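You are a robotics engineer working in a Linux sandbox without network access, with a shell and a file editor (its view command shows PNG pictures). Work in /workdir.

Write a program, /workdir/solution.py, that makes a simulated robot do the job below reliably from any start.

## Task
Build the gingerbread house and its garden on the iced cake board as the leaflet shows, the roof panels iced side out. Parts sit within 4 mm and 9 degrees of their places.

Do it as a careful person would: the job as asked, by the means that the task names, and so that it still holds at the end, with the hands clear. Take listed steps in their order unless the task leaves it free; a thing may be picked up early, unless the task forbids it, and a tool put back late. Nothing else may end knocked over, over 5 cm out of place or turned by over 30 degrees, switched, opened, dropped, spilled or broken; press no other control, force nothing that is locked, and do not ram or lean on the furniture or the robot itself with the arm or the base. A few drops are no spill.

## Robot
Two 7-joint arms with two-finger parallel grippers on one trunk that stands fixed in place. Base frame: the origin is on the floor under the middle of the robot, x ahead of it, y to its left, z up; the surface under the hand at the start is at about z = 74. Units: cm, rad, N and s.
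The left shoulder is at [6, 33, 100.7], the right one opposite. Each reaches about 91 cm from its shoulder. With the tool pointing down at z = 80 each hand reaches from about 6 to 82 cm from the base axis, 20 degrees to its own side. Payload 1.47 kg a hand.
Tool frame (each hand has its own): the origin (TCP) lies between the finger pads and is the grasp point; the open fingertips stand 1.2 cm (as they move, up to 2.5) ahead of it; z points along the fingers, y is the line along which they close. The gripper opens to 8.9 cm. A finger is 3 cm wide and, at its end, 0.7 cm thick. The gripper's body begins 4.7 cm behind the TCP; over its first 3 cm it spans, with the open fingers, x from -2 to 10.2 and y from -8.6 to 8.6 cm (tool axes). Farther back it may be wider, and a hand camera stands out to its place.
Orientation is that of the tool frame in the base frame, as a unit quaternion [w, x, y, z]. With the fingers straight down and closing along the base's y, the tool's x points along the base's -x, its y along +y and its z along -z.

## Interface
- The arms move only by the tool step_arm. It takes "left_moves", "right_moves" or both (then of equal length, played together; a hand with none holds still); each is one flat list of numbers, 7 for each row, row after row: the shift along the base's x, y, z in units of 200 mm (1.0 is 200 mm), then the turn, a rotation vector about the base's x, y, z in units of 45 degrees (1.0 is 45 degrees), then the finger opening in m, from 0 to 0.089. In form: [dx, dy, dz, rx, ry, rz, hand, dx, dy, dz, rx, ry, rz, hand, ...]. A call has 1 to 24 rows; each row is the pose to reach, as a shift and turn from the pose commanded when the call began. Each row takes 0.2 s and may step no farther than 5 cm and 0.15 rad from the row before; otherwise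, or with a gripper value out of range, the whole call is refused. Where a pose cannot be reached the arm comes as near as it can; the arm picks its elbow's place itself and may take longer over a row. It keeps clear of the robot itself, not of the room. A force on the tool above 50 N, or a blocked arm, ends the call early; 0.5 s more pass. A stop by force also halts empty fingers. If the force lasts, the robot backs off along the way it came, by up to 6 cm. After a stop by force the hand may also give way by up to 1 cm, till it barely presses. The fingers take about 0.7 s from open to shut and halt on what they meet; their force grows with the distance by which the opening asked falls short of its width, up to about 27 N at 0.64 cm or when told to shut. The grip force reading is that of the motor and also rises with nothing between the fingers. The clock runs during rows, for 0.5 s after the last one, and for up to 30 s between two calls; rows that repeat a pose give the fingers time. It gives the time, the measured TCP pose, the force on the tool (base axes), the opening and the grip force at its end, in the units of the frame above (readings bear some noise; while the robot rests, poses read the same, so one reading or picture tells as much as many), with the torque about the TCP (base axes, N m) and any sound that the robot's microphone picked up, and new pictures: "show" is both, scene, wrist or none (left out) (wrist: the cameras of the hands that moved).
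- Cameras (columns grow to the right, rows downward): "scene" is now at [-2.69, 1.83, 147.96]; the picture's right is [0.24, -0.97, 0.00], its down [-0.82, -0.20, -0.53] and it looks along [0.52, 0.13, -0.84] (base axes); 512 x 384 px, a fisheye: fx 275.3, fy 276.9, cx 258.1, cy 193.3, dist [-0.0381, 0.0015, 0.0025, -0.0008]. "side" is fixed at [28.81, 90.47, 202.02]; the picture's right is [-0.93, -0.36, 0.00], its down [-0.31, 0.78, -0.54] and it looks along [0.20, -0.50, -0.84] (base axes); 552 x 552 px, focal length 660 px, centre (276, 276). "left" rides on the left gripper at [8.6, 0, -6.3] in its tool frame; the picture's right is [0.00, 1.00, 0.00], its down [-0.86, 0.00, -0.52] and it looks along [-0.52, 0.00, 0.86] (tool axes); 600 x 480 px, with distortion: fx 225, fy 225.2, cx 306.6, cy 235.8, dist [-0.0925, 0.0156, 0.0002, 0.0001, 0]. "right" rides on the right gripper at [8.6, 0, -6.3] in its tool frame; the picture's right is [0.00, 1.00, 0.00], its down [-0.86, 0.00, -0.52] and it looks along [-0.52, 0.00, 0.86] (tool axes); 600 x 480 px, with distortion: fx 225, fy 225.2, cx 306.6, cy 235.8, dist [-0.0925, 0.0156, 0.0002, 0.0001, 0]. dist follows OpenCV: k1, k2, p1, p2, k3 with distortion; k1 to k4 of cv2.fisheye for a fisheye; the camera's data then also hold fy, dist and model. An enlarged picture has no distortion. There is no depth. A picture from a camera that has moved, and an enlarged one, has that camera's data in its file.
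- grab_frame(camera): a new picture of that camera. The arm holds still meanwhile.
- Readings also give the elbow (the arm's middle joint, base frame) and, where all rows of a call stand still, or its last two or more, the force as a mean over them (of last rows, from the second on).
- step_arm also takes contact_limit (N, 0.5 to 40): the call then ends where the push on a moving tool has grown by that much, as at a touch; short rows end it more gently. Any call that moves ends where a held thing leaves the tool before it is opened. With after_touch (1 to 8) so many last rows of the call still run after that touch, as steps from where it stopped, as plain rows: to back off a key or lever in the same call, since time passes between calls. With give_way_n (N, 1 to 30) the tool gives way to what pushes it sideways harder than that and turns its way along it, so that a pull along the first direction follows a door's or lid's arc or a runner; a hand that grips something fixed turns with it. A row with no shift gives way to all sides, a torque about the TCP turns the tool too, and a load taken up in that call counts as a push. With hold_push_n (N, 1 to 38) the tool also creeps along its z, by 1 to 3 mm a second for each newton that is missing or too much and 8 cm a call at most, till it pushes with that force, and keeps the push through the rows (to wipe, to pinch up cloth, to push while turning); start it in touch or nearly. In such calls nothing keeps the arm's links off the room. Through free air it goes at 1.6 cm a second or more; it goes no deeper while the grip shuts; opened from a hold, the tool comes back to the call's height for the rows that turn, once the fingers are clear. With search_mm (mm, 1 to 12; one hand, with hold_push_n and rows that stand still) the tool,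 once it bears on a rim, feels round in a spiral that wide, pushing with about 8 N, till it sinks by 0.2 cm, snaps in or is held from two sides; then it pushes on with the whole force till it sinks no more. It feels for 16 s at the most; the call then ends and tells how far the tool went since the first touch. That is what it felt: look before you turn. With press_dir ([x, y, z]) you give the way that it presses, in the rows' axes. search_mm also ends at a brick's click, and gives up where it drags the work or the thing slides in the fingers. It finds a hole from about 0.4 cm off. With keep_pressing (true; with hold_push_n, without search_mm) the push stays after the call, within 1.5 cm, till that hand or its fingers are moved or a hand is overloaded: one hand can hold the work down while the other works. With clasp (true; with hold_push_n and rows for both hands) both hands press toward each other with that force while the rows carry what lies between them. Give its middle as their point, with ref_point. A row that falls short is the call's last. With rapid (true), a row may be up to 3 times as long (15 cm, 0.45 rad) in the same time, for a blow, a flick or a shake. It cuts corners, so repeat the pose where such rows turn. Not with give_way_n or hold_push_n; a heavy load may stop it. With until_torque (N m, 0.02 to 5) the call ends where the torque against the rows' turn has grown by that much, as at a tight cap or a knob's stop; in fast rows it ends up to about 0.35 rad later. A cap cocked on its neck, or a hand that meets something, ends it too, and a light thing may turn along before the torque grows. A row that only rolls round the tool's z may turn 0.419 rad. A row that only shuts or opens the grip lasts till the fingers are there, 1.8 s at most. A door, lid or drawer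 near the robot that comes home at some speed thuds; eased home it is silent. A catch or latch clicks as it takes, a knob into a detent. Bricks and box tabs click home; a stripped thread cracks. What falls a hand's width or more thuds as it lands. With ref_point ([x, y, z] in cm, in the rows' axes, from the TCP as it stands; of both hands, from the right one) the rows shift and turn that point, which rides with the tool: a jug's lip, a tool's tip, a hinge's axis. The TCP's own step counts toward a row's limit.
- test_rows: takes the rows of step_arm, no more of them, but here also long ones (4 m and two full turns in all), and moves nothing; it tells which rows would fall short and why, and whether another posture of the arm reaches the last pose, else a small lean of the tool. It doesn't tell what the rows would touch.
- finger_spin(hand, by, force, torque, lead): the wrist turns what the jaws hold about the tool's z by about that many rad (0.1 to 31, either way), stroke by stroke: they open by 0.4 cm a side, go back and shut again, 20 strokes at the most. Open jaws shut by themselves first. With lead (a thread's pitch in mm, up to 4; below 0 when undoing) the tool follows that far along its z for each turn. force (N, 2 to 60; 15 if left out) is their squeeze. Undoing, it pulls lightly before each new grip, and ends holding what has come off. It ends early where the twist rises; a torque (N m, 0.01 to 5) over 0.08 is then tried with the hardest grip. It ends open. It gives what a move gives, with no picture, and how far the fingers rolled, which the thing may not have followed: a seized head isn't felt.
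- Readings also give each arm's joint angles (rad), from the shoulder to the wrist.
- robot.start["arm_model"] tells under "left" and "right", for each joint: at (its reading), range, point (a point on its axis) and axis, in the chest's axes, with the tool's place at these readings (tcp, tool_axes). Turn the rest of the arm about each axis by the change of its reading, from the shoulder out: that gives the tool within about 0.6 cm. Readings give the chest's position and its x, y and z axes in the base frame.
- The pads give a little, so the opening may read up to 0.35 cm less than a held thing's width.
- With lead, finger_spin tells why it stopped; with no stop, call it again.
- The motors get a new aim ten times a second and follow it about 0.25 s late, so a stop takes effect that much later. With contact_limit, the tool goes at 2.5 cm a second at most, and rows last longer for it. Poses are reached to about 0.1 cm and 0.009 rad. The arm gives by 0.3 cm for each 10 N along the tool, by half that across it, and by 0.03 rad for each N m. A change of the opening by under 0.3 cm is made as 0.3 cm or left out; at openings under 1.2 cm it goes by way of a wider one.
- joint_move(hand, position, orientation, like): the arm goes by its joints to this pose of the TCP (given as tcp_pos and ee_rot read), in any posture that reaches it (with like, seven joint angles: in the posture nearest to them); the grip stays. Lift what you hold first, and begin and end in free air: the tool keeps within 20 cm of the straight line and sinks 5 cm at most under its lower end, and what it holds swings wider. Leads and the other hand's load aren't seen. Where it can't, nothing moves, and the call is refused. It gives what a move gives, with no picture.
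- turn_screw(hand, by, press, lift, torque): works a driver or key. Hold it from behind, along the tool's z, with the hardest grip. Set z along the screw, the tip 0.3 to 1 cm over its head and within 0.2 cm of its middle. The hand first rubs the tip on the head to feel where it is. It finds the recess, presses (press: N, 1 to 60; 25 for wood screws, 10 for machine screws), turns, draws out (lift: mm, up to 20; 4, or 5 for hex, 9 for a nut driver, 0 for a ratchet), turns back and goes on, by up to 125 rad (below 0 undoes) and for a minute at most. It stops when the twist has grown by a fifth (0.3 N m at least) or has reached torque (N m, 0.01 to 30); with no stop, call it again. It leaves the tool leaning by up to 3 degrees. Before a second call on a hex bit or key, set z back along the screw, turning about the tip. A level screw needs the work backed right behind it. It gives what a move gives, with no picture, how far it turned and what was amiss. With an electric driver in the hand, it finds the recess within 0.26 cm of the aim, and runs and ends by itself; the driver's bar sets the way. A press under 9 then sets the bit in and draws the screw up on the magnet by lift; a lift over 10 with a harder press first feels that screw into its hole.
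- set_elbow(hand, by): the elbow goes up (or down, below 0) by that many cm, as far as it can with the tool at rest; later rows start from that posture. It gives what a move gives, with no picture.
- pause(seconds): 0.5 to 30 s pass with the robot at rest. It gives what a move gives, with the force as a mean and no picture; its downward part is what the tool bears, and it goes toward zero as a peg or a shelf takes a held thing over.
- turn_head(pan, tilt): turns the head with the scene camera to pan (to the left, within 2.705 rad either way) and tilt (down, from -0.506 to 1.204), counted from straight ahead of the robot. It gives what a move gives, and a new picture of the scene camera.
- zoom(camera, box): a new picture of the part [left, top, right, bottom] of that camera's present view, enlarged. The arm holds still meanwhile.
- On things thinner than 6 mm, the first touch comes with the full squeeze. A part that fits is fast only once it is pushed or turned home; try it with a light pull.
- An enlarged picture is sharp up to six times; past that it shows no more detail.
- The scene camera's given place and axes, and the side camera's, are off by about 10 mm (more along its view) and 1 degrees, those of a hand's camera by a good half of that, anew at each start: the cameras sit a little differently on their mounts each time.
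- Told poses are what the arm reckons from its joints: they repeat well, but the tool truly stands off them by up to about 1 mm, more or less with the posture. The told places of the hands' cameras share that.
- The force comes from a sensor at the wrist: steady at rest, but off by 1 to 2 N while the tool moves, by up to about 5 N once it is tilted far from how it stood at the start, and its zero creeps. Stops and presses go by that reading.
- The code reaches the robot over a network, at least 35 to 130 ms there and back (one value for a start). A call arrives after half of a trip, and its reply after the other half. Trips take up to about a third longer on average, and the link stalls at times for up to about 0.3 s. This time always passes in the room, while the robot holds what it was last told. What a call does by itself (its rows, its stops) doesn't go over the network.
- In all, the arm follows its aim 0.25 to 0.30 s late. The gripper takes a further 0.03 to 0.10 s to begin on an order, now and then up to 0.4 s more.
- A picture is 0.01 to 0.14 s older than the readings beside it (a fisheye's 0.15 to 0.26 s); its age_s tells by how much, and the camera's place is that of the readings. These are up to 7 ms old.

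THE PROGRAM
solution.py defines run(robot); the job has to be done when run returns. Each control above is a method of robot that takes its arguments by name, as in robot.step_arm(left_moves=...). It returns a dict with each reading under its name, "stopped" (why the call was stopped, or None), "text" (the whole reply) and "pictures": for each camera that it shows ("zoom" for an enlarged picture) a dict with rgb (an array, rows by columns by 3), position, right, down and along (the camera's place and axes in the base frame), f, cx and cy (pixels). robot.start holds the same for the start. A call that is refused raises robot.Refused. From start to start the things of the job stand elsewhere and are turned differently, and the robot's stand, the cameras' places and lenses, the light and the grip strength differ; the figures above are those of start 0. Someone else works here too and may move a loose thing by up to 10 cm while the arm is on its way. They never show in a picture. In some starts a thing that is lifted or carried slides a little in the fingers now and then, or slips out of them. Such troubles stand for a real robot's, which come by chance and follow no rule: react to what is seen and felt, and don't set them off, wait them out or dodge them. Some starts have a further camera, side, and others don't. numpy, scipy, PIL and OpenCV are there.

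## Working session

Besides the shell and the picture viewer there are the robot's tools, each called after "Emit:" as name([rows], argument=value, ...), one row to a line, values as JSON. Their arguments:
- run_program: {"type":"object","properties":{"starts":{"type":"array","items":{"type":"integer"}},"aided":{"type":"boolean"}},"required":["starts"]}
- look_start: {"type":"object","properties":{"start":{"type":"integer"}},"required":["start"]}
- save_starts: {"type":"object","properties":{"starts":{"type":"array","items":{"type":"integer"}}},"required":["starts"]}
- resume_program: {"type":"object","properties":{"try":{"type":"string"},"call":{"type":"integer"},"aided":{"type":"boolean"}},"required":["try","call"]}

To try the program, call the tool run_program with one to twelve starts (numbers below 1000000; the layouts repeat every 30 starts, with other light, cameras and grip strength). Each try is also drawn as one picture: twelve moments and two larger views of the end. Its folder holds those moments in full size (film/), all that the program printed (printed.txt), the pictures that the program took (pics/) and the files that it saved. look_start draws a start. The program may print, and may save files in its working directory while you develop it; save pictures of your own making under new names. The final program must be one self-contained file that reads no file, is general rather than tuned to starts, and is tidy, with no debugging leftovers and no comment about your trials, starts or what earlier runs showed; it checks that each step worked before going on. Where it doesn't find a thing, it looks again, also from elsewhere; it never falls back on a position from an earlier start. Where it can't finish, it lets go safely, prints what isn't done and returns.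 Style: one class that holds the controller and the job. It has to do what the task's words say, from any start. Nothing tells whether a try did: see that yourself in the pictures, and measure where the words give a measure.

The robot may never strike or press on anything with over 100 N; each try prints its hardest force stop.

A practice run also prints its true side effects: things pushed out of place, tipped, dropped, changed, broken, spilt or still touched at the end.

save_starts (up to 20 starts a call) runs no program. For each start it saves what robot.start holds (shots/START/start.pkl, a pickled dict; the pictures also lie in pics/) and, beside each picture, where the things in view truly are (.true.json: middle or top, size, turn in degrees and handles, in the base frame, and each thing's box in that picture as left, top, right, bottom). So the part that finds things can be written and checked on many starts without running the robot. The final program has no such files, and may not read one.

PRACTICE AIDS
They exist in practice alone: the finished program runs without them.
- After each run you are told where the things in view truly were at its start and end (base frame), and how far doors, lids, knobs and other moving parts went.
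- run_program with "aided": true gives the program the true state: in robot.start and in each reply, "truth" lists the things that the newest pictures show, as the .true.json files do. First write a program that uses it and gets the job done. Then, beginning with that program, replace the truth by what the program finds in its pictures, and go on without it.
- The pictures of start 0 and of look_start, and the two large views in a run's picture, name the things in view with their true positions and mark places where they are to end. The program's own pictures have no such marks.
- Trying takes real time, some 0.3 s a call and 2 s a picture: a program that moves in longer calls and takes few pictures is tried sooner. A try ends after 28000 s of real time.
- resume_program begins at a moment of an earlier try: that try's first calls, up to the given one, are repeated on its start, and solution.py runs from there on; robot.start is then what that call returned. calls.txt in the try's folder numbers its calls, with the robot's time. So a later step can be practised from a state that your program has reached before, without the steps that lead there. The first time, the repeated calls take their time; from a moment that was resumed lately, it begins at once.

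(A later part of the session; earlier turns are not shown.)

```bash
cd /workdir; cat src/a_*.py src/b_*.py src/c_*.py
```

```text
"""Builds the gingerbread house and its garden on the iced cake board.

Lengths are in cm and angles in degrees. A pose is a 4 x 4 matrix. A panel's own frame has its
origin in the middle of its lower edge, x along that edge, y through the panel and z up.
"""
import functools
import itertools
from types import SimpleNamespace as Record

import cv2
import numpy as np
from numpy.linalg import inv, norm
from scipy.optimize import least_squares
from scipy.spatial.transform import Rotation


# ---------------------------------------------------------------- geometry

def frame(x=0.0, y=0.0, z=0.0, yaw=0.0, pitch=0.0, roll=0.0):
    pose = np.eye(4)
    pose[:3, :3] = Rotation.from_euler("ZYX", [yaw, pitch, roll], degrees=True).as_matrix()
    pose[:3, 3] = x, y, z
    return pose


def nudge(six):
    """The pose of a shift and a rotation vector."""
    pose = np.eye(4)
    pose[:3, :3] = Rotation.from_rotvec(six[3:], degrees=True).as_matrix()
    pose[:3, 3] = six[:3]
    return pose


def six_of(pose):
    return np.r_[pose[:3, 3], Rotation.from_matrix(pose[:3, :3]).as_rotvec(degrees=True)]


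def apply(pose, points):
    return np.asarray(points, float) @ pose[:3, :3].T + pose[:3, 3]


def shifted(pose, shift):
    """The pose after a shift in the base frame; many shifts give many poses."""
    offset = np.zeros(np.shape(shift)[:-1] + (4, 4))
    offset[..., :3, 3] = shift
    return pose + offset


def raised(pose, height):
    return shifted(pose, (0, 0, height))


def unit(vector):
    return np.asarray(vector, float) / np.maximum(norm(vector, axis=-1, keepdims=True), 1e-9)


def dot(a, b):
    return np.sum(a * b, axis=-1)


def heading(vector):
    return np.degrees(np.arctan2(vector[1], vector[0]))


def angle_between(a, b):
    return np.degrees(np.arctan2(norm(np.cross(a, b)), np.dot(a, b)))


def wrap(angle):
    return (angle + 180) % 360 - 180


def level(pose, height):
    """The same place and heading, but upright and at the given height."""
    return frame(*pose[:2, 3], height, heading(pose[:3, 0]))


def hand_pose(x, y, z, turn=0.0, lean=0.0, roll=0.0):
    """Fingers down. Turn 0 has the camera towards -x; a lean below 0 lifts the camera."""
    return frame(x, y, z, turn, -lean, roll) @ np.diag([-1.0, 1.0, -1.0, 1.0])


def prism(outline, depth, pose=np.eye(4)):
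    """An outline in x and z, drawn out along y."""
    flat = np.array(outline, float)
    if np.sum(flat[:, 0] * np.roll(flat[:, 1], -1) - flat[:, 1] * np.roll(flat[:, 0], -1)) < 0:
        flat = flat[::-1]
    n = len(flat)
    verts = np.vstack([np.insert(flat, 1, y, axis=1) for y in (-depth / 2, depth / 2)])
    faces = [list(range(n)), list(range(2 * n - 1, n - 1, -1))]
    faces += [[(i + 1) % n, i, i + n, (i + 1) % n + n] for i in range(n)]
    return apply(pose, verts), faces


def lathe(profile, pose=np.eye(4), n=16, hollow=False):
    """A profile of (radius, z), turned about z."""
    turn = np.arange(n) * 2 * np.pi / n
    verts = np.array([(r * np.cos(a), r * np.sin(a), z) for r, z in profile for a in turn])
    m = len(profile)
    faces = [[k * n + i, k * n + (i + 1) % n, (k + 1) % m * n + (i + 1) % n, (k + 1) % m * n + i]
             for k in range(m if hollow else m - 1) for i in range(n)]
    if not hollow:
        faces += [list(range(n - 1, -1, -1)), list(range((m - 1) * n, m * n))]
    return apply(pose, verts), faces


def mesh(*solids):
    verts, faces = np.zeros((0, 3)), []
    for points, loops in solids:
        faces += [np.array(loop) + len(verts) for loop in loops]
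        verts = np.vstack([verts, points])
    normals = np.array([unit(np.cross(verts[f], verts[np.roll(f, -1)]).sum(0)) for f in faces])
    owner = {(a, b): k for k, f in enumerate(faces) for a, b in zip(f, np.roll(f, -1))}
    edges = np.array([(a, b, k, owner[b, a]) for (a, b), k in owner.items()])
    return Record(verts=verts, faces=faces, normals=normals, edges=edges,
                  middles=np.array([verts[f].mean(0) for f in faces]))


def grid(*axes):
    return np.stack(np.meshgrid(*axes, indexing="ij"), -1).reshape(-1, len(axes)).astype(float)


# ---------------------------------------------------------------- what the things look like

TABLE = 74.0
ICING = 1.5     # the board's top, above the table
DECK = 1.0      # a rack's top, above the table
THICK = 0.7     # every panel
RAIL = 0.58     # the height of the rails on the board
HOOK = 1.0      # how far a roof panel sinks into the gables' hooks

# Logarithms of red, green and blue, counted from those of the table.
COLOURS = {name: np.float32(logs) for name, logs in {
    "table": (0.0, 0.0, 0.0), "icing": (0.4, 0.25, 0.1), "rail": (-0.25, -0.2, -0.15),
    "rack": (-0.32, -0.42, -0.48), "brown": (-0.3, -0.82, -1.25), "green": (-0.93, -0.64, -1.09),
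    "red": (-0.05, -1.02, -1.05), "orange": (0.07, -0.53, -1.09), "yellow": (0.15, -0.15, -1.12),
    "purple": (-0.43, -1.0, -0.47)}.items()}


def block(x, y, z, pose=np.eye(4)):
    """A box between the given bounds."""
    outline = [(x[0], z[0]), (x[1], z[0]), (x[1], z[1]), (x[0], z[1])]
    return prism(outline, abs(y[1] - y[0]), pose @ frame(y=np.mean(y)))


def slot(pose, length, height, runs=None):
    """The rails round a panel's foot. runs gives length and middle of each piece of a broken side."""
    def rail(span, where):
        side = [(0.19, 0), (0.19, height - 0.06), (0.13, height)]
        return prism(side + [(-x, z) for x, z in side[::-1]], span, pose @ where)

    return ([rail(span, frame(x, s * 0.585, yaw=90)) for span, x in runs or [(length, 0)] for s in (-1, 1)]
            + [rail(1.5, frame(s * (length + 0.38) / 2)) for s in (-1, 1)])


def panel(colour, grip, entry, half):
    """A flat part, from the right half of its outline.

    grip is the height at which the TCP holds it, entry how far it sinks into its place.
    """
    outline = half + [(-x, z) for x, z in half[::-1] if x > 0]
    return Record(bodies=[(mesh(prism(outline, THICK)), colour)], grip=grip, entry=entry, width=THICK,
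                  foot=2 * max(x for x, z in half if z == 0))


def candy_stick():
    along = frame(pitch=90)
    bands = [lathe([(0.55, x - 0.4), (0.55, x + 0.4)], along) for x in np.arange(-3, 4) * 1.57]
    return Record(bodies=[(mesh(*bands), "red"), (mesh(lathe([(0.54, -5.5), (0.54, 5.5)], along)), "icing")],
                  grip=2.0, entry=HOOK, width=1.1)


GUMDROP = [(0.895, 0.0), (0.84, 1.15), (0.65, 1.62), (0.3, 1.8)]
WAIST = 0.7     # the height on a gumdrop at which it is held
HEAD = [(1.03 * np.cos(a), 5.15 + 1.03 * np.sin(a)) for a in np.radians([-30, -5, 20, 45, 75])]
KINDS = {
    "wall": panel("brown", 5.7, RAIL, [(5, 0), (5, 6.4), (4.22, 6.4), (4.02, 6.2), (4.02, 3.18),
                                      (3.18, 3.18), (3.18, 6.2), (2.98, 6.4)]),
    "gable": panel("brown", 10.6, 6.4, [(3.88, 0), (4.08, 0.2), (4.08, 3.22), (4.92, 3.22), (4.92, 0.2), (5.12, 0),
                                        (6, 0), (6, 4.6), (7.2, 5.85), (6.65, 6.4), (6, 5.8), (0, 11.8)]),
    "roof panel": panel("brown", 8.3, HOOK, [(5.75, 0), (5.75, 8.4)]),
    "candy stick": candy_stick(),
    "tree foot": panel("green", 4.6, RAIL, [(2.6, 0), (1.6, 2.6), (2, 2.6), (1.05, 4.95), (0.62, 4.95),
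                                           (0.42, 4.75), (0.42, 2.4)]),
    "tree top": panel("green", 7.8, 5.0, [(0.42, 2.5), (0.42, 0.2), (0.62, 0), (2.6, 0), (1.6, 2.6), (2, 2.6),
                                          (1.15, 5), (1.5, 5), (0.12, 7.55)]),
    "fence": panel("brown", 3.9, RAIL, [(3.5, 0), (3.5, 2.5), (2.8, 3.3), (2.1, 2.5), (1.4, 3.3), (0.7, 2.5), (0, 3.3)]),
    "man": panel("brown", 5.6, RAIL, [(0, 1.55), (0.35, 0), (1.7, 0), (1.0, 2.95), (2.08, 2.9), (2.3, 3.4),
                                     (2.08, 3.95), (1.0, 4.27), (0.55, 4.3)] + HEAD),
    **{f"{colour} gumdrop": Record(bodies=[(mesh(lathe(GUMDROP, n=24)), colour)], entry=0.27, width=1.75)
       for colour in ("yellow", "red", "purple", "orange")},
}


def on_board(x, y, yaw=0.0):
    return frame(x, y, ICING, yaw)


def on_rack(x, y):
    return frame(x, y, DECK)


def on_slope(side):
    """A roof panel's place: its lower edge in the gables' hooks, its iced side (-y) out."""
    return on_board(6 * side, 4.5, 90 * side) @ frame(z=5.8, roll=-45) @ frame(y=-THICK / 2)


# The leaflet's steps: kind of part, its rack, where it stands there, its place on the board.
LEAFLET = [
    *[("wall", "house rack", on_rack(6.4 * s, -11.5), on_board(4.5 * s, 4.5, 90)) for s in (-1, 1)],
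    *[("gable", "house rack", on_rack(0, y), on_board(0, to)) for y, to in ((6.5, 8.1), (12, 0.9))],
    *[("roof panel", "house rack", on_rack(0, y), on_slope(s)) for y, s in ((-5.5, -1), (0.3, 1))],
    ("candy stick", "house rack", frame(10.4, 3, DECK + 1.3, 90), frame(0, 4.5, ICING + 12.46, 90)),
    *[("tree foot", "garden rack", on_rack(5 * s, 6.5), on_board(11 * s, 4.5, 90)) for s in (-1, 1)],
    *[("tree top", "garden rack", on_rack(5 * s, 12), on_board(11 * s, 4.5)) for s in (-1, 1)],
    ("yellow gumdrop", None, None, on_board(-2.1, -4.3)),
    ("red gumdrop", None, None, on_board(2.1, -4.3)),
    ("purple gumdrop", None, None, on_board(-2.1, -8.9)),
    ("orange gumdrop", None, None, on_board(2.1, -8.9)),
    *[("fence", "garden rack", on_rack(5.5 * s, -4.5), on_board(9.2 * s, -9.2)) for s in (-1, 1)],
    *[("man", "garden rack", on_rack(5 * s, 1), on_board(7 * s, -4.5)) for s in (-1, 1)],
]


def board_bodies():
    ring = [(0.985, 0), (1.365, 0), (1.365, 0.21), (1.305, 0.27), (1.045, 0.27), (0.985, 0.21)]
    broken = {"wall": [(5.5, 0)], "tree foot": [(1.9, -1.7), (1.9, 1.7)]}
    rails = []
    for kind, _, _, place in LEAFLET:
        if kind in ("wall", "tree foot", "fence", "man"):
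            rails += slot(place, KINDS[kind].foot + 0.11, RAIL, broken.get(kind))
        elif "gumdrop" in kind:
            rails.append(lathe(ring, place, hollow=True))
    return [(mesh(block((-14.5, 14.5), (-11.2, 11.2), (0, ICING))), "icing"), (mesh(*rails), "rail")]


def rack_bodies(name):
    holders = [solid for kind, rack, home, _ in LEAFLET if rack == name and kind != "candy stick"
               for solid in slot(home, KINDS[kind].foot + 0.15, 0.95)]
    return [(mesh(block((-13, 13), (-15, 15), (DECK - 0.5, DECK))), "rack"), (mesh(*holders), "rack")]


def fingertip(gap):
    """How far the fingertips stand ahead of the TCP."""
    return np.interp(gap, (3.0, 5.0, 7.0, 8.9), (2.5, 2.3, 1.9, 1.2))


def hand_solids(gap):
    """The fingers, and all that is behind them, in the tool's frame."""
    a, tip = gap / 2, fingertip(gap)
    knuckle = 5.3 + 0.8 * a, np.interp(a, (0, 1.5, 2.5, 4.45), (-3.8, -4.6, -5.2, -7.0))
    link = [(a, tip - 3.8), (a + 1.6, tip - 4.1), knuckle, (5, knuckle[1] - 2.5), (a, -4.7)]
    fingers, rest = [], []
    for side in (frame(), frame(yaw=180)):
        fingers += [block((-1.6, 1.6), (a, a + 0.68), (tip - 3.8, tip), side),
                    block((-1.0, 1.0), (a + 0.68, a + 1.3), (tip - 4.2, tip - 0.85), side)]
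        rest.append(prism(link, 2.6, side @ frame(yaw=90)))
    rest += [prism([(-2.1, -4.6), (2.1, -4.6), (3.8, -16), (-3.8, -16)], 10.2),
             block((-5.5, -2.5), (-1.7, 1.7), (-11.9, -7.5))]
    return fingers, rest


CAMERA_BODY = [prism([(7.0, -7.7), (8.8, -6.0), (10.7, -8.5), (8.8, -9.7)], 4.0),
               prism([(3.4, -11.0), (7.6, -8.2), (8.4, -9.3), (3.4, -12.6)], 1.6)]


CAMERA = frame(8.6, 0, -6.3) @ frame(pitch=-31.14) @ frame(yaw=90)


def skin(shape, spacing=0.8):
    """Points along all edges of a shape."""
    ends = shape.verts[shape.edges[shape.edges[:, 0] < shape.edges[:, 1], :2]]
    points = np.vstack([np.linspace(a, b, int(norm(b - a) / spacing) + 2) for a, b in ends])
    return points[np.unique(np.rint(points * 4), axis=0, return_index=True)[1]]


@functools.cache
def hand_skin(gap):
    fingers, rest = hand_solids(gap)
    return skin(mesh(*fingers)), skin(mesh(*rest, *CAMERA_BODY))


# ---------------------------------------------------------------- pictures

def chroma(logs):
    return logs - logs.mean(-1, keepdims=True)


def project(view, points):
    return points[..., :2] / np.maximum(points[..., 2:], 0.1) * view.f + view.centre


def sample(image, pixels, how=cv2.INTER_LINEAR):
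    """The image's values at pixels of any shape."""
    flat = np.clip(pixels.reshape(-1, 2), -9, 9999).astype(np.float32)
    padded = np.vstack([flat, np.zeros((1024 - len(flat) % 1024, 2), np.float32)]).reshape(-1, 1024, 2)
    values = cv2.remap(image, padded, None, how, borderMode=cv2.BORDER_REPLICATE)
    return values.reshape(-1, *image.shape[2:])[:len(flat)].reshape(pixels.shape[:-1] + image.shape[2:])


def inside(view, pixels, border=0):
    return np.all((pixels >= border) & (pixels <= np.array(view.size) - 1 - border), axis=-1)


def render(view, bodies):
    """Inverse depth and the index of the nearest body, for (shape, pose in the camera) pairs."""
    near, owner = np.zeros(view.size[::-1]), np.full(view.size[::-1], -1, np.int16)
    for index, (shape, pose) in enumerate(bodies):
        verts = apply(pose, shape.verts)
        pixels = project(view, verts)
        x0, y0 = np.clip(pixels.min(0), 0, view.size).astype(int)
        x1, y1 = np.clip(pixels.max(0) + 2, 0, view.size).astype(int)
        if verts[:, 2].max() < 1 or x1 <= x0 or y1 <= y0:
            continue
        normals = shape.normals @ pose[:3, :3].T
        middles = apply(pose, shape.middles)
        offsets = np.sum(normals * middles, axis=1)
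        corners = np.rint((pixels - (x0, y0)) * 8).astype(np.int32)
        faces = np.full((y1 - y0, x1 - x0), -1, np.int32)
        order = np.argsort(-norm(middles, axis=1))
        for i in order[offsets[order] < -1e-6]:
            cv2.fillPoly(faces, [corners[shape.faces[i]]], int(i), shift=3)
        rows, columns = np.nonzero(faces >= 0)
        face, rows, columns = faces[rows, columns], rows + y0, columns + x0
        a, b, c = (normals / np.minimum(offsets, -1e-6)[:, None]).T
        depth = (a[face] * (columns - view.centre[0]) + b[face] * (rows - view.centre[1])) / view.f + c[face]
        depth = np.minimum(depth, 1 / max(verts[:, 2].min(), 0.1))
        wins = depth > near[rows, columns]
        near[rows[wins], columns[wins]] = depth[wins]
        owner[rows[wins], columns[wins]] = index
    return near, owner


def outline_points(view, shape, pose, spacing=4.0):
    """Points of the shape on its outline as the camera sees it, and the outward way in the picture."""
    verts = apply(pose, shape.verts)
    facing = np.sum((shape.normals @ pose[:3, :3].T) * apply(pose, shape.middles), axis=1) < 0
    edges = shape.edges[facing[shape.edges[:, 2]] & ~facing[shape.edges[:, 3]], :2]
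    edges = edges[verts[edges, 2].min(1) > 1]
    run = project(view, verts[edges[:, 1]]) - project(view, verts[edges[:, 0]])
    length = norm(run, axis=1)
    count = np.minimum(np.ceil(length / spacing - 0.25), 150).astype(int)
    k = np.repeat(np.arange(len(edges)), count)
    share = ((np.arange(len(k)) - np.repeat(np.cumsum(count) - count, count) + 0.5) / count[k])[:, None]
    points = shape.verts[edges[k, 0]] * (1 - share) + shape.verts[edges[k, 1]] * share
    return points, run[k, ::-1] / length[k, None] * (-1, 1)


def find_edges(view, pixels, outward, contrast, reach):
    """How far outward the given change of colour lies from each pixel, and how much of it is there."""
    steps = np.arange(-reach - 3.0, reach + 4)
    line = pixels[:, None] + steps[:, None] * outward[:, None]
    across = (outward[:, ::-1] * (1, -1))[:, None]
    logs = sum(sample(view.logs, line + side * across) for side in (-1.2, 0, 1.2)) / 3
    profile = np.einsum("nsc,nc->ns", logs, contrast / np.sum(contrast ** 2, axis=1, keepdims=True))
    drop = (profile[:, :-4] + profile[:, 1:-3] - profile[:, 3:-1] - profile[:, 4:]) / 2
    offsets = steps[2:-2]
    merit = np.minimum(drop, 0.6 + 0.2 * drop) * (1 - 0.5 * (offsets / (reach + 1)) ** 2)
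    peak = (drop[:, 1:-1] >= drop[:, :-2]) & (drop[:, 1:-1] >= drop[:, 2:])
    best = np.argmax(merit[:, 1:-1] * peak, axis=1) + 1
    rows = np.arange(len(pixels))
    before, at, after = (drop[rows, best + d] for d in (-1, 0, 1))
    fine = np.clip(0.5 * (before - after) / np.minimum(before - 2 * at + after, -1e-6), -0.5, 0.5)
    return offsets[best] + fine, at * peak[rows, best - 1]


def solve(residual, x, slack, scale, steps=4):
    """Least squares that discounts outliers. Each unknown is expected within its slack of 0."""
    for _ in range(steps):
        errors = residual(x)
        slopes = np.column_stack([(residual(x + 1e-4 * e) - errors) / 1e-4 for e in np.eye(len(x))])
        weighted = slopes.T / (1 + (errors / scale) ** 2) / (2 * scale) ** 2
        x = x - np.linalg.solve(weighted @ slopes + np.diag(slack ** -2.0), weighted @ errors + x / slack ** 2)
    return x


def likeness(logs, names):
    """For each pixel, how much it looks like each of the named colours."""
    shares = []
    for name in names:
        wanted = COLOURS[name]
        spread = 0.06 + 0.25 * norm(chroma(wanted))
        misfit = (np.sum(chroma(logs - wanted) ** 2, axis=-1) / spread ** 2
                  + ((logs - wanted).mean(-1) / 0.45) ** 2)
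        shares.append(np.exp(-misfit))
    return np.stack(shares, -1) / (sum(shares) + 0.02)[..., None]


# The plan of the table: a picture from far above, in which x runs along the rows.
CELL = 0.25
PLAN = Record(size=(480, 760), f=1e5 / CELL, centre=np.array([0.0, 380.0]))
FROM_ABOVE = frame(z=1e5 + TABLE, roll=180)


def on_plan(points):
    return points[..., :2] * (1, -1) / CELL + PLAN.centre


def plan_points(every=1):
    rows, columns = np.mgrid[:PLAN.size[1]:every, :PLAN.size[0]:every]
    return np.stack([columns * CELL, (PLAN.centre[1] - rows) * CELL, np.full(rows.shape, TABLE)], -1)


def disc(radius):
    """An element for growing and shrinking areas by a radius in pixels."""
    return cv2.getStructuringElement(cv2.MORPH_ELLIPSE, (2 * int(round(radius)) + 1,) * 2)
```

```bash
cd /workdir; cat src/d_*.py src/e_*.py
```

```text
# ---------------------------------------------------------------- the job

class Trouble(Exception):
    """A step did not go as it should."""


class Builder:
    """Moves the two arms, keeps track of every thing by the hand cameras, and does the job."""

    def __init__(self, robot):
        self.robot = robot
        self.state = robot.start
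        self.hands = [Record(name=name, side=side, shoulder=np.array([6.0, 33.0 * side, 100.7]), gap=8.9,
                             mount=np.zeros(6), tint=None, lens=robot.start["pictures"][name],
                             rest=hand_pose(*rest, 106, 180))
                      for name, side, rest in (("left", 1, (30, 60)), ("right", -1, (36, -46)))]
        self.left, self.right = self.hands
        self.board = Record(name="board", bodies=board_bodies(), on=None, local=None)
        racks = {name: Record(name=name, bodies=rack_bodies(name), on=None, local=None, hand=hand)
                 for name, hand in (("house rack", self.left), ("garden rack", self.right))}
        self.plates = [self.board, *racks.values()]
        self.parts = [Record(name=kind, **vars(KINDS[kind]), on=racks.get(rack), local=home,
                             rack=racks.get(rack), home=home, place=place, done=False)
                      for kind, rack, home, place in LEAFLET]
        self.gumdrops = [part for part in self.parts if part.rack is None]
        self.table = None       # on the plan: where the table is
        self.barred = None      # on the plan: where something tall may be
        self.drawn = []         # the plates that were drawn nearer, in that order
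        self.busy = None        # the hand that is out of its rest

    # ------------------------------------------------------------ where things are

    def tool(self, hand):
        w, x, y, z = self.state[f"{hand.name}_ee_rot"]
        pose = frame(*self.state[f"{hand.name}_tcp_pos"])
        pose[:3, :3] = Rotation.from_quat([x, y, z, w]).as_matrix()
        return pose

    def opening(self, hand):
        return self.state[f"{hand.name}_opening"]

    def held(self, thing):
        return thing.on is self.left or thing.on is self.right

    def pose(self, thing, view=None):
        """A thing's pose: it rests on the table, on another thing or in a hand."""
        if thing.on is None:
            return thing.local
        if self.held(thing):
            own = view is not None and view.hand is thing.on
            return (view.camera @ inv(CAMERA) if own else self.tool(thing.on)) @ thing.local
        return self.pose(thing.on) @ thing.local

    def attach(self, thing, carrier, pose=None):
        """From now on the thing goes with this carrier."""
        pose = self.pose(thing) if pose is None else pose
        thing.on, thing.local = carrier, np.eye(4)
        thing.local = inv(self.pose(thing)) @ pose

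    def middle(self, thing):
        corners = self.extent(thing)
        return (corners.min(0) + corners.max(0)) / 2

    def known(self):
        return [thing for thing in self.plates + self.parts if thing.local is not None
                and (thing.on is None or self.held(thing) or thing.on.local is not None)]

    def extent(self, thing):
        """The corners of a thing, in the base frame."""
        return apply(self.pose(thing), np.vstack([shape.verts for shape, _ in thing.bodies]))

    def relief(self, *without):
        """Heights over the plan: as they are, widened a little, and widened for free travel."""
        near, _ = render(PLAN, [(shape, FROM_ABOVE @ self.pose(thing)) for thing in self.known()
                                if not self.held(thing) and not any(thing is other for other in without)
                                for shape, _ in thing.bodies])
        heights = np.float32(np.maximum(FROM_ABOVE[2, 3] - 1 / np.maximum(near, 1e-9), TABLE))
        if self.barred is not None:
            heights[self.barred] = TABLE + 34
        return Record(exact=heights, tight=cv2.dilate(heights, disc(1)), wide=cv2.dilate(heights, disc(1.75 / CELL)))

    @staticmethod
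    def headroom(heights, points):
        return np.min(points[:, 2] - sample(heights, on_plan(points), cv2.INTER_NEAREST))

    def carrier_at(self, point):
        """The plate under a point, if any."""
        for plate in self.plates:
            half = plate.bodies[0][0].verts.max(0)
            if np.all(np.abs(apply(inv(plate.local), point)[:2]) < half[:2]):
                return plate
        return None

    def floor_at(self, point):
        plate = self.carrier_at(point)
        return TABLE + (0 if plate is None else plate.bodies[0][0].verts[:, 2].max())

    # ------------------------------------------------------------ what the arms can do

    @staticmethod
    def wrist(hand, pose):
        """The arm at one or many tool poses, with its elbow up.

        Of the tool, pitch counts from straight up, bend from the forearm, and skew out of the arm's plane.
        """
        x, y, axis, tcp = np.moveaxis(pose[..., :3, :], -1, 0)
        flange = tcp - 24.7 * axis
        outward = unit((flange - hand.shoulder) * (1, 1, 0))
        offset = unit(np.cross(np.cross(outward, (0, 0, 1)), axis))
        centre = flange - 7.6 * offset
        span = centre - hand.shoulder
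        stretch, apart = norm(span, axis=-1), dot(span, outward)
        forearm = np.arctan2(apart, span[..., 2]) + np.arccos(np.clip((stretch ** 2 + 347) / (70.2 * stretch), -1, 1))
        pitch = np.degrees(np.arctan2(dot(axis, outward), axis[..., 2])) % 360
        return Record(flange=flange, centre=centre, outward=outward, stretch=stretch, apart=apart, pitch=pitch,
                      bend=pitch - np.degrees(forearm) - 12.75,
                      skew=abs(np.degrees(np.arcsin(np.cross(outward, axis)[..., 2]))),
                      twist=np.degrees(np.arctan2(-dot(offset, y), dot(offset, x))))

    def strain(self, hand, pose):
        """How awkward a tool pose is for an arm; infinite where it is out of reach."""
        wrist = self.wrist(hand, pose)
        room = np.min([norm(wrist.flange[..., :2] - hand.shoulder[:2] * (1, across), axis=-1) for across in (0, -1)], axis=0)
        excess = [(wrist.stretch - 59) / 2.5, (27 - wrist.apart) / 5, (abs(wrist.twist) - 115) / 20,
                  (wrist.pitch - 205) / 20, (15 + wrist.skew / 2 - wrist.bend) / 15, (29 - room) / 4]
        reached = ((wrist.stretch < 64) & (wrist.apart > 17) & (abs(wrist.twist) < 162) & (wrist.pitch < 235)
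                   & (wrist.bend > -25) & (wrist.skew < 10 + 1.6 * np.maximum(wrist.bend, 0)) & (room > 22))
        return np.where(reached, np.sum(np.maximum(excess, 0) ** 2, axis=0), np.inf)

    def arm_points(self, hand, pose):
        """Points under the wrist and the forearm."""
        wrist = self.wrist(hand, pose)
        back = 9 * unit(hand.shoulder + (0, 0, 14) - wrist.centre)
        centres = [wrist.flange + 5 * pose[:3, 2], wrist.flange, (wrist.flange + wrist.centre) / 2,
                   wrist.centre, wrist.centre + back, wrist.centre + 2 * back]
        spread = grid((-4, -2, 0, 2, 4), (-4, -2, 0, 2, 4))
        shell = np.column_stack([spread, -np.sqrt(36 - np.sum(spread ** 2, axis=1))])
        return (np.array(centres)[:, None] + shell).reshape(-1, 3)

    def crowding(self, hand, pose, gap, relief, fingers=True):
        """How close the hand comes to other things; infinite where it would touch them."""
        tips, body = (apply(pose, points) for points in hand_skin(gap))
        if (self.headroom(relief.tight, body) < 0.3 or self.headroom(relief.wide, self.arm_points(hand, pose)) < 0.5
                or fingers and self.headroom(relief.tight, tips) < 0.05):
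            return np.inf
        return (2 * np.clip(1.5 - self.headroom(relief.wide, body), 0, 1.5)
                + fingers * np.clip(-self.headroom(relief.wide, tips), 0, 1))

    # ------------------------------------------------------------ moving

    def play(self, hand, start, poses, **options):
        """Sends tool poses as rows, counted from start. Tells whether something stopped them."""
        for first in range(0, len(poses), 24):
            rows = [[*(pose[:3, 3] - start[:3, 3]) / 20, *six_of(pose @ inv(start))[3:] / 45, hand.gap / 100]
                    for pose in poses[first:first + 24]]
            self.state = self.robot.step_arm(**{f"{hand.name}_moves": np.ravel(rows).tolist()}, **options)
            if self.state["stopped"]:
                return True
            start = poses[first:first + 24][-1]
        return False

    def between(self, hand, start, goal, shares):
        """Poses from start to goal, turned the way round that the last joint allows."""
        swing = unit(np.cross(start[:3, 2], goal[:3, 2])) * angle_between(start[:3, 2], goal[:3, 2])
        wanted = self.wrist(hand, goal).twist - self.wrist(hand, start).twist
        spin = heading((inv(nudge(np.r_[0, 0, 0, swing]) @ start) @ goal)[:3, 0])
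        if abs(spin) > 20:
            spin = wanted + wrap(spin - wanted)
        shift = goal[:3, 3] - start[:3, 3]
        poses = []
        for share in shares(norm(shift), np.hypot(norm(swing), spin)):
            pose = nudge(np.r_[0, 0, 0, share * swing]) @ start @ frame(yaw=share * spin)
            pose[:3, 3] = start[:3, 3] + share * shift
            poses.append(pose)
        return poses

    def glide(self, hand, *goals, stride=4.0, rest=0, **options):
        """Moves straight from goal to goal, easing in and out. Tells whether something stopped it."""
        def eased(distance, turn):
            count = int(np.ceil(1.5 * max(distance / stride, turn / 7.2))) + (distance > 0.5)
            share = np.arange(1, count + 1) / max(count, 1)
            return share * share * (3 - 2 * share)

        start = self.tool(hand)
        poses = []
        for origin, goal in zip((start, *goals), goals):
            poses += self.between(hand, origin, goal, eased)
        return self.play(hand, start, poses + [goals[-1]] * rest, **options)

    def feel(self, hand, goal, limit, step):
        """Goes slowly to a pose, in pieces that each aim anew, till it meets a force. Tells whether it did."""
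        def even(distance, turn):
            count = max(1, int(np.ceil(max(distance / step, turn / 2))))
            return np.arange(1, count + 1) / count

        line = self.between(hand, self.tool(hand), goal, even)
        for first in range(0, len(line), 16):
            start = self.tool(hand)
            poses = self.between(hand, start, line[first:first + 16][-1], even)
            if self.play(hand, start, poses + poses[-1:], contact_limit=limit):
                return True
        return False

    def servo(self, hand, goal, within=0.05):
        """Brings the tool to a pose close by, as exactly as it reads."""
        for _ in range(3):
            self.glide(hand, goal, rest=2)
            miss = six_of(inv(goal) @ self.tool(hand))
            if norm(miss[:2]) < within and norm(miss[3:]) < 8 * within:
                break

    def lift(self, hand, height, **options):
        return self.glide(hand, self.within_reach(hand, raised(self.tool(hand), height)), **options)

    def grip(self, hand, gap):
        hand.gap = gap
        self.play(hand, np.eye(4), [np.eye(4)] * 2)
        return self.opening(hand)

    def within_reach(self, hand, pose):
        """The pose, drawn in towards the shoulder as far as the arm needs."""
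        while (wrist := self.wrist(hand, pose)).stretch > 63.5:
            pose = shifted(pose, -0.5 * wrist.outward)
        return pose

    def fold(self, hand, pose):
        """Goes by the joints to a pose high over the table, with the elbow up and the wrist unwound."""
        wrist = self.wrist(hand, pose)
        like = np.radians([-hand.side * heading(wrist.outward), -10, 0, 125, 0, wrist.bend, -hand.side * wrist.twist])
        x, y, z, w = Rotation.from_matrix(pose[:3, :3]).as_quat()
        self.state = self.robot.joint_move(hand=hand.name, position=pose[:3, 3].tolist(), orientation=[w, x, y, z],
                                           like=like.tolist())

    def travel(self, hand, goal, rest=0):
        """Takes the hand, with its load, over everything to a pose in free air."""
        if self.busy is not hand:
            self.withdraw()
            self.busy = hand
        relief = self.relief()
        load = [apply(part.local, skin(shape)) for part in self.parts if part.on is hand for shape, _ in part.bodies]
        points = np.vstack(hand_skin(hand.gap))

        def clear(pose):
            sagged = [apply(raised(pose, -2.5), part) for part in load]
            return self.headroom(relief.wide, np.vstack([apply(pose, points), self.arm_points(hand, pose), *sagged])) > 1.5

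        def even(distance, turn):
            return np.linspace(0, 1, int(max(distance / 2, turn / 10)) + 2)

        def lifted(pose, height):
            return self.within_reach(hand, raised(pose, max(0, height - pose[2, 3])))

        for _ in range(2):
            if abs(self.state[f"{hand.name}_joint angles"][2]) > 0.5:
                self.state = self.robot.set_elbow(hand=hand.name, by=15)
            start = self.tool(hand)
            for height in np.arange(min(start[2, 3], goal[2, 3]), 118, 2.0):
                up, over = lifted(start, height), lifted(goal, height)
                way = self.between(hand, up, over, even)
                wrists = self.wrist(hand, np.array(way))
                if np.all(wrists.skew < 12 + 2 * np.maximum(wrists.bend, 0)) and all(map(clear, way)):
                    break
            if self.glide(hand, up, over, goal, stride=3.0 if load else 4.5, rest=rest):
                raise Trouble(f"the {hand.name} hand was stopped on its way")
            miss = six_of(inv(goal) @ self.tool(hand))
            if norm(miss[:3]) < 0.6 and norm(miss[3:]) < 3:
                return
            self.glide(hand, lifted(self.tool(hand), 106))
            self.fold(hand, hand.rest)
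        raise Trouble(f"the {hand.name} hand did not get where it should")

    def withdraw(self):
        """Takes the working hand back to its rest, out of the other one's way."""
        if self.busy is not None:
            self.travel(self.busy, self.busy.rest)
            self.busy = None
```

```bash
cd /workdir; cat src/f_*.py src/g_*.py
```

```text
    # ------------------------------------------------------------ seeing

    def new_view(self, hand, picture):
        told = frame(*picture["position"])
        axes = np.array([picture["right"], picture["down"], picture["along"]]).T
        told[:3, :3] = Rotation.from_matrix(axes).as_matrix()
        logs = np.log(cv2.GaussianBlur(picture["rgb"].astype(np.float32), (0, 0), 0.7) + 12)
        gripper = mesh(*sum(hand_solids(self.opening(hand)), []))
        return Record(hand=hand, told=told, camera=told, gripper=gripper, logs=logs,
                      size=logs.shape[1::-1], f=picture["f"], centre=np.array([picture["cx"], picture["cy"]]))

    def snap(self, hand, points=None):
        """A picture from a hand's camera: all that it sees, or enlarged round the given points."""
        lens = hand.lens
        size = np.array(lens["rgb"].shape[1::-1], float)
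        low, high = np.zeros(2), size
        if points is not None:
            seen = apply(inv(self.tool(hand) @ CAMERA @ nudge(hand.mount)), points)
            rays = np.clip(seen[:, :2] / np.maximum(seen[:, 2:], 1.0), -1.5, 1.5)
            r2 = np.sum(rays ** 2, axis=1, keepdims=True)
            pixels = rays * (1 + lens["dist"][0] * r2 + lens["dist"][1] * r2 ** 2) * lens["f"] + (lens["cx"], lens["cy"])
            low, high = np.clip([pixels.min(0) - 8, pixels.max(0) + 8], 0, size)
            span = size * np.clip(np.max((high - low) / size), 0.2, 1)
            low = np.clip((low + high - span) / 2, 0, size - span)
            high = low + span
        box = [int(edge) for edge in (*low, *high)]
        return self.new_view(hand, self.robot.zoom(camera=hand.name, box=box)["pictures"]["zoom"])

    def vantages(self, hand, point, distance, slants=(10, 25, 40, 55), bearings=None):
        """The free tool poses that give a view of a point, the best first.

        The camera stands slanted from the upright towards one of the bearings, or towards the shoulder.
        """
        relief, here = self.relief(), self.tool(hand)
        bearings = [heading(hand.shoulder - point)] if bearings is None else bearings
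        choices = list(itertools.product(bearings, slants, (0, 6, 12), range(0, 360, 30)))
        poses = np.array([frame(*point, bearing, slant) @ hand_pose(0, 0, distance + more, spin, -18)
                          for bearing, slant, more, spin in choices]) @ frame(*-CAMERA[:3, 3])
        costs = (self.strain(hand, poses) + np.array(choices) @ (0, 1 / 30, 1 / 3, 0)
                 + Rotation.from_matrix(here[:3, :3].T @ poses[:, :3, :3]).magnitude() / 3)
        for index in np.argsort(costs)[:np.sum(costs < 10)]:
            sight = np.linspace(point, apply(poses[index], CAMERA[:3, 3]), 30)[5:]
            if (self.crowding(hand, raised(poses[index], -2), hand.gap, relief) == 0
                    and self.headroom(relief.exact, sight) > 0):
                yield poses[index]

    def look_from(self, hand, pose, point, radius):
        """A picture of what lies round a point, with the hand at a pose."""
        if pose is None:
            raise Trouble(f"the {hand.name} hand gets no view of a place")
        self.travel(hand, pose, rest=2)
        return self.snap(hand, point + radius * grid((-1, 1), (-1, 1), (0,)))

    def look_at(self, hand, point, radius, distance, **angles):
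        return self.look_from(hand, next(self.vantages(hand, point, distance, **angles), None), point, radius)

    @staticmethod
    def eye(view):
        """Takes the base frame to the camera's."""
        return inv(view.camera @ nudge(view.hand.mount))

    def draw(self, view):
        """The scene as it should look: a list of its bodies, inverse depths, and the body at each pixel."""
        eye = self.eye(view)
        bodies = [Record(thing=thing, shape=shape, colour=colour, pose=eye @ self.pose(thing, view))
                  for thing in self.known() for shape, colour in thing.bodies]
        bodies.append(Record(thing=None, shape=view.gripper, colour=None, pose=eye @ view.camera @ inv(CAMERA)))
        near, owner = render(view, [(body.shape, body.pose) for body in bodies])
        owner[cv2.dilate(np.uint8(owner == len(bodies) - 1), np.ones((7, 7))) > 0] = len(bodies) - 1
        return bodies, near, owner

    def edge_marks(self, view, thing, reach):
        """Where the outlines of a thing should show, and where the picture has them."""
        bodies, near, owner = self.draw(view)
        colours = chroma(np.array([COLOURS.get(body.colour, np.full(3, np.nan)) for body in bodies]
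                                  + [COLOURS["table"]]))
        to_thing = inv(self.eye(view) @ self.pose(thing, view))
        marks = [np.zeros((0, 9))]
        for index, body in enumerate(bodies[:-1]):
            rides = body.thing.on is thing and thing is not self.board
            if not (body.thing is thing or rides) or body.colour == "icing":
                continue
            points, outward = outline_points(view, body.shape, body.pose)
            points = apply(body.pose, points)
            pixels = project(view, points)
            within, beyond, farther = (sample(owner, pixels + d * outward, cv2.INTER_NEAREST) for d in (-1.5, 2, 3.5))
            contrast = colours[index] - colours[beyond]
            depth = 1 / np.maximum(sample(near, pixels - 1.5 * outward, cv2.INTER_NEAREST), 1e-6)
            shows = (inside(view, pixels, 5) & (within == index) & (beyond == farther)
                     & (depth > points[:, 2] - 1.5) & (norm(contrast, axis=1) > 0.1))
            if shows.any():
                points, outward, pixels = points[shows], outward[shows], pixels[shows]
                scale = view.f / np.median(points[:, 2])
                offset, strength = find_edges(view, pixels, outward, contrast[shows], int(max(2, reach * scale)))
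                marks.append(np.column_stack([apply(to_thing, points), outward, pixels + offset[:, None] * outward,
                                              strength, np.full(len(points), scale)]))
        marks = np.vstack(marks)
        return Record(view=view, points=marks[:, :3], outward=marks[:, 3:5], found=marks[:, 5:7],
                      clear=marks[:, 7] > 0.3, scale=marks[:, 8])

    def fit(self, thing, views, slack, reach):
        """Moves a thing till its outlines lie on the pictures' edges; gives the share that does.

        slack is how far it may move along and about its own axes, reach how far off an edge is looked for.
        """
        carrier, start = self.pose(thing) @ inv(thing.local), thing.local
        slack = np.r_[0.5, slack] + 1e-4
        x = np.zeros(len(slack))

        def misses(x, marks):
            pixels = project(marks.view, apply(self.eye(marks.view) @ carrier @ start @ nudge(x[1:]), marks.points))
            return dot(pixels - marks.found, marks.outward) + x[0]

        while True:
            sets = [self.edge_marks(view, thing, reach) for view in views]
            scales = np.concatenate([marks.scale for marks in sets])
            if len(scales) < 12:
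                return 0.0
            x = solve(lambda x: np.concatenate([misses(x, marks)[marks.clear] for marks in sets]),
                      x, slack, max(0.6, 0.2 * reach * np.median(scales)))
            thing.local = start @ nudge(x[1:])
            if reach < 0.13:
                break
            reach *= 0.6
        errors = np.concatenate([np.where(marks.clear, np.abs(misses(x, marks)), np.inf) for marks in sets])
        return np.mean(errors < np.maximum(1.0, 0.05 * scales))

    def fit_plate(self, plate, view, reach):
        """Fits a plate that lies on the table. What it seems off in height and tilt is put down to the view."""
        view.camera = view.told
        support = self.fit(plate, [view], (2, 2, 0.5 * reach, 0.5 * reach, 0.5 * reach, 5), reach)
        fitted, plate.local = plate.local, level(plate.local, TABLE)
        view.camera = plate.local @ inv(fitted) @ view.told
        return support

    # ------------------------------------------------------------ searching

    def overview(self, hand, x, y):
        """A wide picture from high above a point of the table."""
        outward = np.array([x, y]) - hand.shoulder[:2]
        lean = np.interp(norm(outward), (45, 65), (-5, -25))
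        self.travel(hand, self.within_reach(hand, hand_pose(x, y, 103, 180 + heading(outward), lean)), rest=1)
        view = self.snap(hand)
        self.take_tint(view)
        return view

    def take_tint(self, view):
        """The table's colour in this camera: that of the bluer half of what lies in the work area."""
        pixels = project(view, apply(self.eye(view), grid(np.arange(30, 85), np.arange(-38, 60), (TABLE,))))
        logs = sample(view.logs, pixels[inside(view, pixels) & (pixels[:, 1] < view.centre[1] + 0.2 * view.f)])
        blueness = logs[:, 2] - logs[:, 0]
        view.hand.tint = np.median(logs[blueness > np.percentile(blueness, 80) - 0.06], axis=0)
        view.tint = view.hand.tint

    def spread_out(self, view, image, points):
        """An image laid on points of the room; nan where the camera does not see them."""
        seen = apply(self.eye(view), points)
        pixels = project(view, seen)
        if not hasattr(view, "fingers"):
            _, owner = render(view, [(view.gripper, self.eye(view) @ view.camera @ inv(CAMERA))])
            view.fingers = cv2.dilate(np.uint8(owner == 0), disc(12))
        shows = inside(view, pixels) & (seen[..., 2] > 5) & (sample(view.fingers, pixels, cv2.INTER_NEAREST) == 0)
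        return np.where(shows, sample(image, pixels), np.nan)

    def landmarks(self, plate):
        """Groups of points by which a plate is known, each with its colour."""
        half = plate.bodies[0][0].verts.max(0)
        flat = grid(*(np.arange(-h - 1.25, h + 1.5, 0.5) for h in half[:2]))
        out = np.max(np.abs(flat) - half[:2], axis=1)
        groups = [("table", np.insert(flat[out > 0.5], 2, 0, axis=1)),
                  (plate.bodies[0][1], np.insert(flat[(out < -0.5) & (out > -2)], 2, half[2], axis=1))]
        if plate is self.board:
            rails = skin(plate.bodies[1][0])
            apart = np.array([norm(rails[:, :2] - point, axis=1).min() for point in flat])
            groups += [("table", rails), ("icing", np.insert(flat[(out < -2) & (apart > 1)], 2, half[2], axis=1))]
        for colour in ("brown", "green"):
            points = [apply(part.local, skin(shape)) for part in self.parts if part.on is plate
                      for shape, its in part.bodies if its == colour]
            if points:
                points = np.vstack(points)
                groups.append((colour, points[points[:, 2] > half[2] + 1.2]))
        pick = np.random.default_rng(0)
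        return [(colour, points[pick.permutation(len(points))[:110]]) for colour, points in groups]

    def search_plate(self, plate, views):
        """Finds a plate anywhere in wide pictures. Gives the share of its outlines that fit."""
        names = ["table", "icing", "rack", "brown", "green"]
        looks = [likeness(view.logs - view.tint, names) for view in views]
        floor = plan_points(2)

        @functools.cache
        def layer(colour, height):
            stack = np.array([self.spread_out(view, look[..., names.index(colour)].copy(), floor + (0, 0, height))
                              for view, look in zip(views, looks)])
            mean = (np.nansum(stack, axis=0) + 0.03) / (np.sum(np.isfinite(stack), axis=0) + 0.1)
            return np.pad(np.float32(mean), 50)

        groups, peaks = self.landmarks(plate), []
        rows, columns = floor.shape[:2]
        for yaw in range(0, 360, 4):
            score = np.zeros((rows // 2, columns // 2), np.float32)
            for colour, points in groups:
                total = np.zeros_like(score)
                for x, y, z in apply(frame(yaw=yaw), points):
                    row, column = 50 - round(2 * y), 50 + round(2 * x)
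                    total += layer(colour, 1.5 * round(z / 1.5))[row:row + rows:2, column:column + columns:2]
                score += total / len(points)
            row, column = np.unravel_index(np.argmax(score), score.shape)
            peaks.append((score[row, column], frame(*floor[2 * row, 2 * column], yaw)))
        best = max(peaks, key=lambda peak: peak[0])[1]
        turned = max((peak for peak in peaks if peak[1][:3, 0] @ best[:3, 0] < 0), key=lambda peak: peak[0])[1]
        results = []
        for guess in (best, turned):
            plate.local = guess
            view = max(views, key=lambda view: len(self.edge_marks(view, plate, 0.1).points))
            results.append((self.fit_plate(plate, view, 2.0), plate.local))
        support, plate.local = max(results, key=lambda result: result[0])
        return support

    def map_table(self, views):
        """Marks on the plan where the table is, and where the leaflet or a wall may stand."""
        floor = plan_points()
        stack = np.array([self.spread_out(view, likeness(view.logs - view.tint, ["table", "icing", "rack"])[..., 0].copy(),
                                          floor) for view in views])
        bare = cv2.morphologyEx(np.uint8(np.any(stack > 0.5, axis=0)), cv2.MORPH_OPEN, disc(4))
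        count, labels, stats, _ = cv2.connectedComponentsWithStats(bare)
        main = np.uint8(labels == 1 + np.argmax(stats[1:, cv2.CC_STAT_AREA]))
        table = cv2.fillConvexPoly(np.zeros_like(main), cv2.convexHull(cv2.findNonZero(main)), 1)
        self.table, self.barred = table > 0, None
        covered = cv2.dilate(np.uint8(self.relief().exact > TABLE + 0.2), disc(3 / CELL))
        unknown = cv2.morphologyEx(np.uint8((bare == 0) & (covered == 0)), cv2.MORPH_OPEN, disc(3 / CELL))
        beyond = cv2.distanceTransform(1 - table, cv2.DIST_L2, 3) * CELL > 13
        self.barred = (unknown > 0) & (floor[..., 0] > 82) & self.table | beyond & (floor[..., 0] > 25)

    @staticmethod
    def coloured(view, colour):
        """The pixels that have a colour."""
        tones = chroma(view.logs - view.hand.tint)
        strength = tones @ np.float32(unit(chroma(COLOURS[colour])))
        return (strength > 0.45 * norm(chroma(COLOURS[colour]))) & (strength > 0.975 * norm(tones, axis=-1))

    def coverage(self, view, part):
        """The share of the pixels where a part should show that have its colour."""
        bodies, _, owner = self.draw(view)
        mine = owner == next(index for index, body in enumerate(bodies) if body.thing is part)
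        return np.sum(self.coloured(view, part.bodies[0][1]) & mine) / (np.sum(mine) + 10)

    def blobs(self, view, part):
        """Where patches of a gumdrop's colour and size lie that nothing known explains, the likeliest first."""
        colour = part.bodies[0][1]
        bodies, _, owner = self.draw(view)
        alike = [index for index, body in enumerate(bodies) if body.thing is not part and body.colour not in ("icing", "rack")
                 and (body.colour is None or unit(chroma(COLOURS[body.colour])) @ unit(chroma(COLOURS[colour])) > 0.9)]
        eye = inv(self.eye(view))
        explained = cv2.dilate(np.uint8(np.isin(owner, alike)), disc(min(0.45 * view.f / (eye[2, 3] - TABLE), 12)))
        _, _, stats, middles = cv2.connectedComponentsWithStats(np.uint8(self.coloured(view, colour) & (explained == 0)))
        found = []
        for pixels, middle in zip(stats[1:, cv2.CC_STAT_AREA], middles[1:]):
            ray = np.r_[(middle - view.centre) / view.f, 1]
            way, floor = eye[:3, :3] @ ray, TABLE
            for _ in range(2):
                depth = (floor + 0.8 - eye[2, 3]) / min(way[2], -1e-3)
                point = eye[:3, 3] + depth * way
                floor = self.floor_at(point)
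            area = pixels * (depth / view.f) ** 2 / norm(ray)
            if (pixels > 10 and 1.0 < area < 5.0
                    and sample(np.uint8(self.table & ~self.barred), on_plan(point[None]), cv2.INTER_NEAREST)[0]):
                found.append((abs(area - 2.7), point))
        return [point for _, point in sorted(found, key=lambda entry: entry[0])]

    # ------------------------------------------------------------ getting ready

    def calibrate(self, hand):
        """Finds how the camera sits on its hand, from views of the board with the hand turned about."""
        point = apply(self.board.local, (0, 0, ICING))
        poses = list(self.vantages(hand, point, 20, (5, 25, 40, 50), heading(hand.shoulder - point) + np.arange(0, 360, 60)))
        strains = [self.strain(hand, pose) for pose in poses]
        marks = [np.r_[apply(pose, CAMERA[:3, 3]) / 12, pose[:3, 0]] for pose in poses]
        chosen = [0] * bool(poses)
        while 0 < len(chosen) < 5:
            chosen.append(np.argmax([min(norm(mark - marks[other]) for other in chosen) - strain / 2
                                     for mark, strain in zip(marks, strains)]))
        chosen.sort(key=lambda index: self.wrist(hand, poses[index]).twist)
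        sightings, worst = [], np.inf
        for index in chosen:
            view = self.look_from(hand, poses[index], point, 15)
            if self.track(self.board, view):
                sightings.append((view.told, self.eye(view) @ self.board.local))
                worst = self.reconcile(hand, sightings)
        if len(sightings) < 3 or worst > 8:
            raise Trouble(f"the {hand.name} camera's views of the board do not agree")

    def reconcile(self, hand, sightings):
        """Fits the camera's mount and the board's place to pairs of a told camera pose and the board as seen.

        Gives the worst miss, in units of what the arm is usually off.
        """
        def misses(x):
            board = self.board.local @ frame(*x[6:8], yaw=x[8])
            return np.concatenate([x[:6] / 0.6, *(six_of(inv(board) @ told @ nudge(x[:6]) @ seen) / np.repeat([0.05, 0.15], 3)
                                                  for told, seen in sightings)])

        best = least_squares(misses, np.r_[hand.mount, 0, 0, 0])
        hand.mount, self.board.local = best.x[:6], self.board.local @ frame(*best.x[6:8], yaw=best.x[8])
        return np.abs(best.fun).max()

    def track(self, plate, view):
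        """Fits a plate to a new picture, and searches the picture if it is not where it was."""
        before, enough = plate.local, 0.7 if plate is self.board else 0.5
        for reach in (0.6, 2.0):
            if self.fit_plate(plate, view, reach) > enough:
                return True
            plate.local = before
        view.tint = view.hand.tint
        if self.search_plate(plate, [view]) > enough:
            return True
        plate.local = before
        return False

    def inspect(self, plate, hand):
        """Looks a plate up, from farther off if it is not where it was."""
        for distance, radius in ((24, 17), (34, 34)):
            if self.track(plate, self.look_at(hand, raised(plate.local, 2)[:3, 3], radius, distance)):
                return
        raise Trouble(f"the {plate.name} is not to be seen")

    def confirm(self, plate, hand):
        """A picture from where the hand is, which must show the plate about where it was."""
        before, view = plate.local, self.snap(hand)
        if not self.track(plate, view):
            self.inspect(plate, hand)
        elif np.abs(apply(inv(before) @ plate.local, plate.bodies[0][0].verts) - plate.bodies[0][0].verts).max() < 1.5:
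            return view
        raise Trouble(f"the {plate.name} has moved")

    def survey(self):
        """Finds the table, the board, the racks and the gumdrops."""
        for hand in self.hands:
            self.fold(hand, hand.rest)
        views = [self.overview(hand, x, y) for hand, spots in ((self.right, ((45, -20), (66, -18))),
                                                               (self.left, ((45, 28), (66, 24)))) for x, y in spots]
        for plate in self.plates:
            if self.search_plate(plate, views) < 0.35:
                raise Trouble(f"the {plate.name} is not to be found")
        self.map_table(views)
        for rack in self.plates[1:]:
            self.calibrate(rack.hand)
            self.inspect(rack, rack.hand)
        self.map_table(views)
        for gumdrop in self.gumdrops:
            seen = [point for view in views for point in self.blobs(view, gumdrop)]
            if seen:
                point = max(seen, key=lambda point: sum(norm(point - other) < 2 for other in seen))
                self.attach(gumdrop, self.carrier_at(point), self.rest_poses(point)[0][0])
            else:
                self.find(gumdrop)
        for plate in self.plates:
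            plate.home = plate.local[:3, 3]
```

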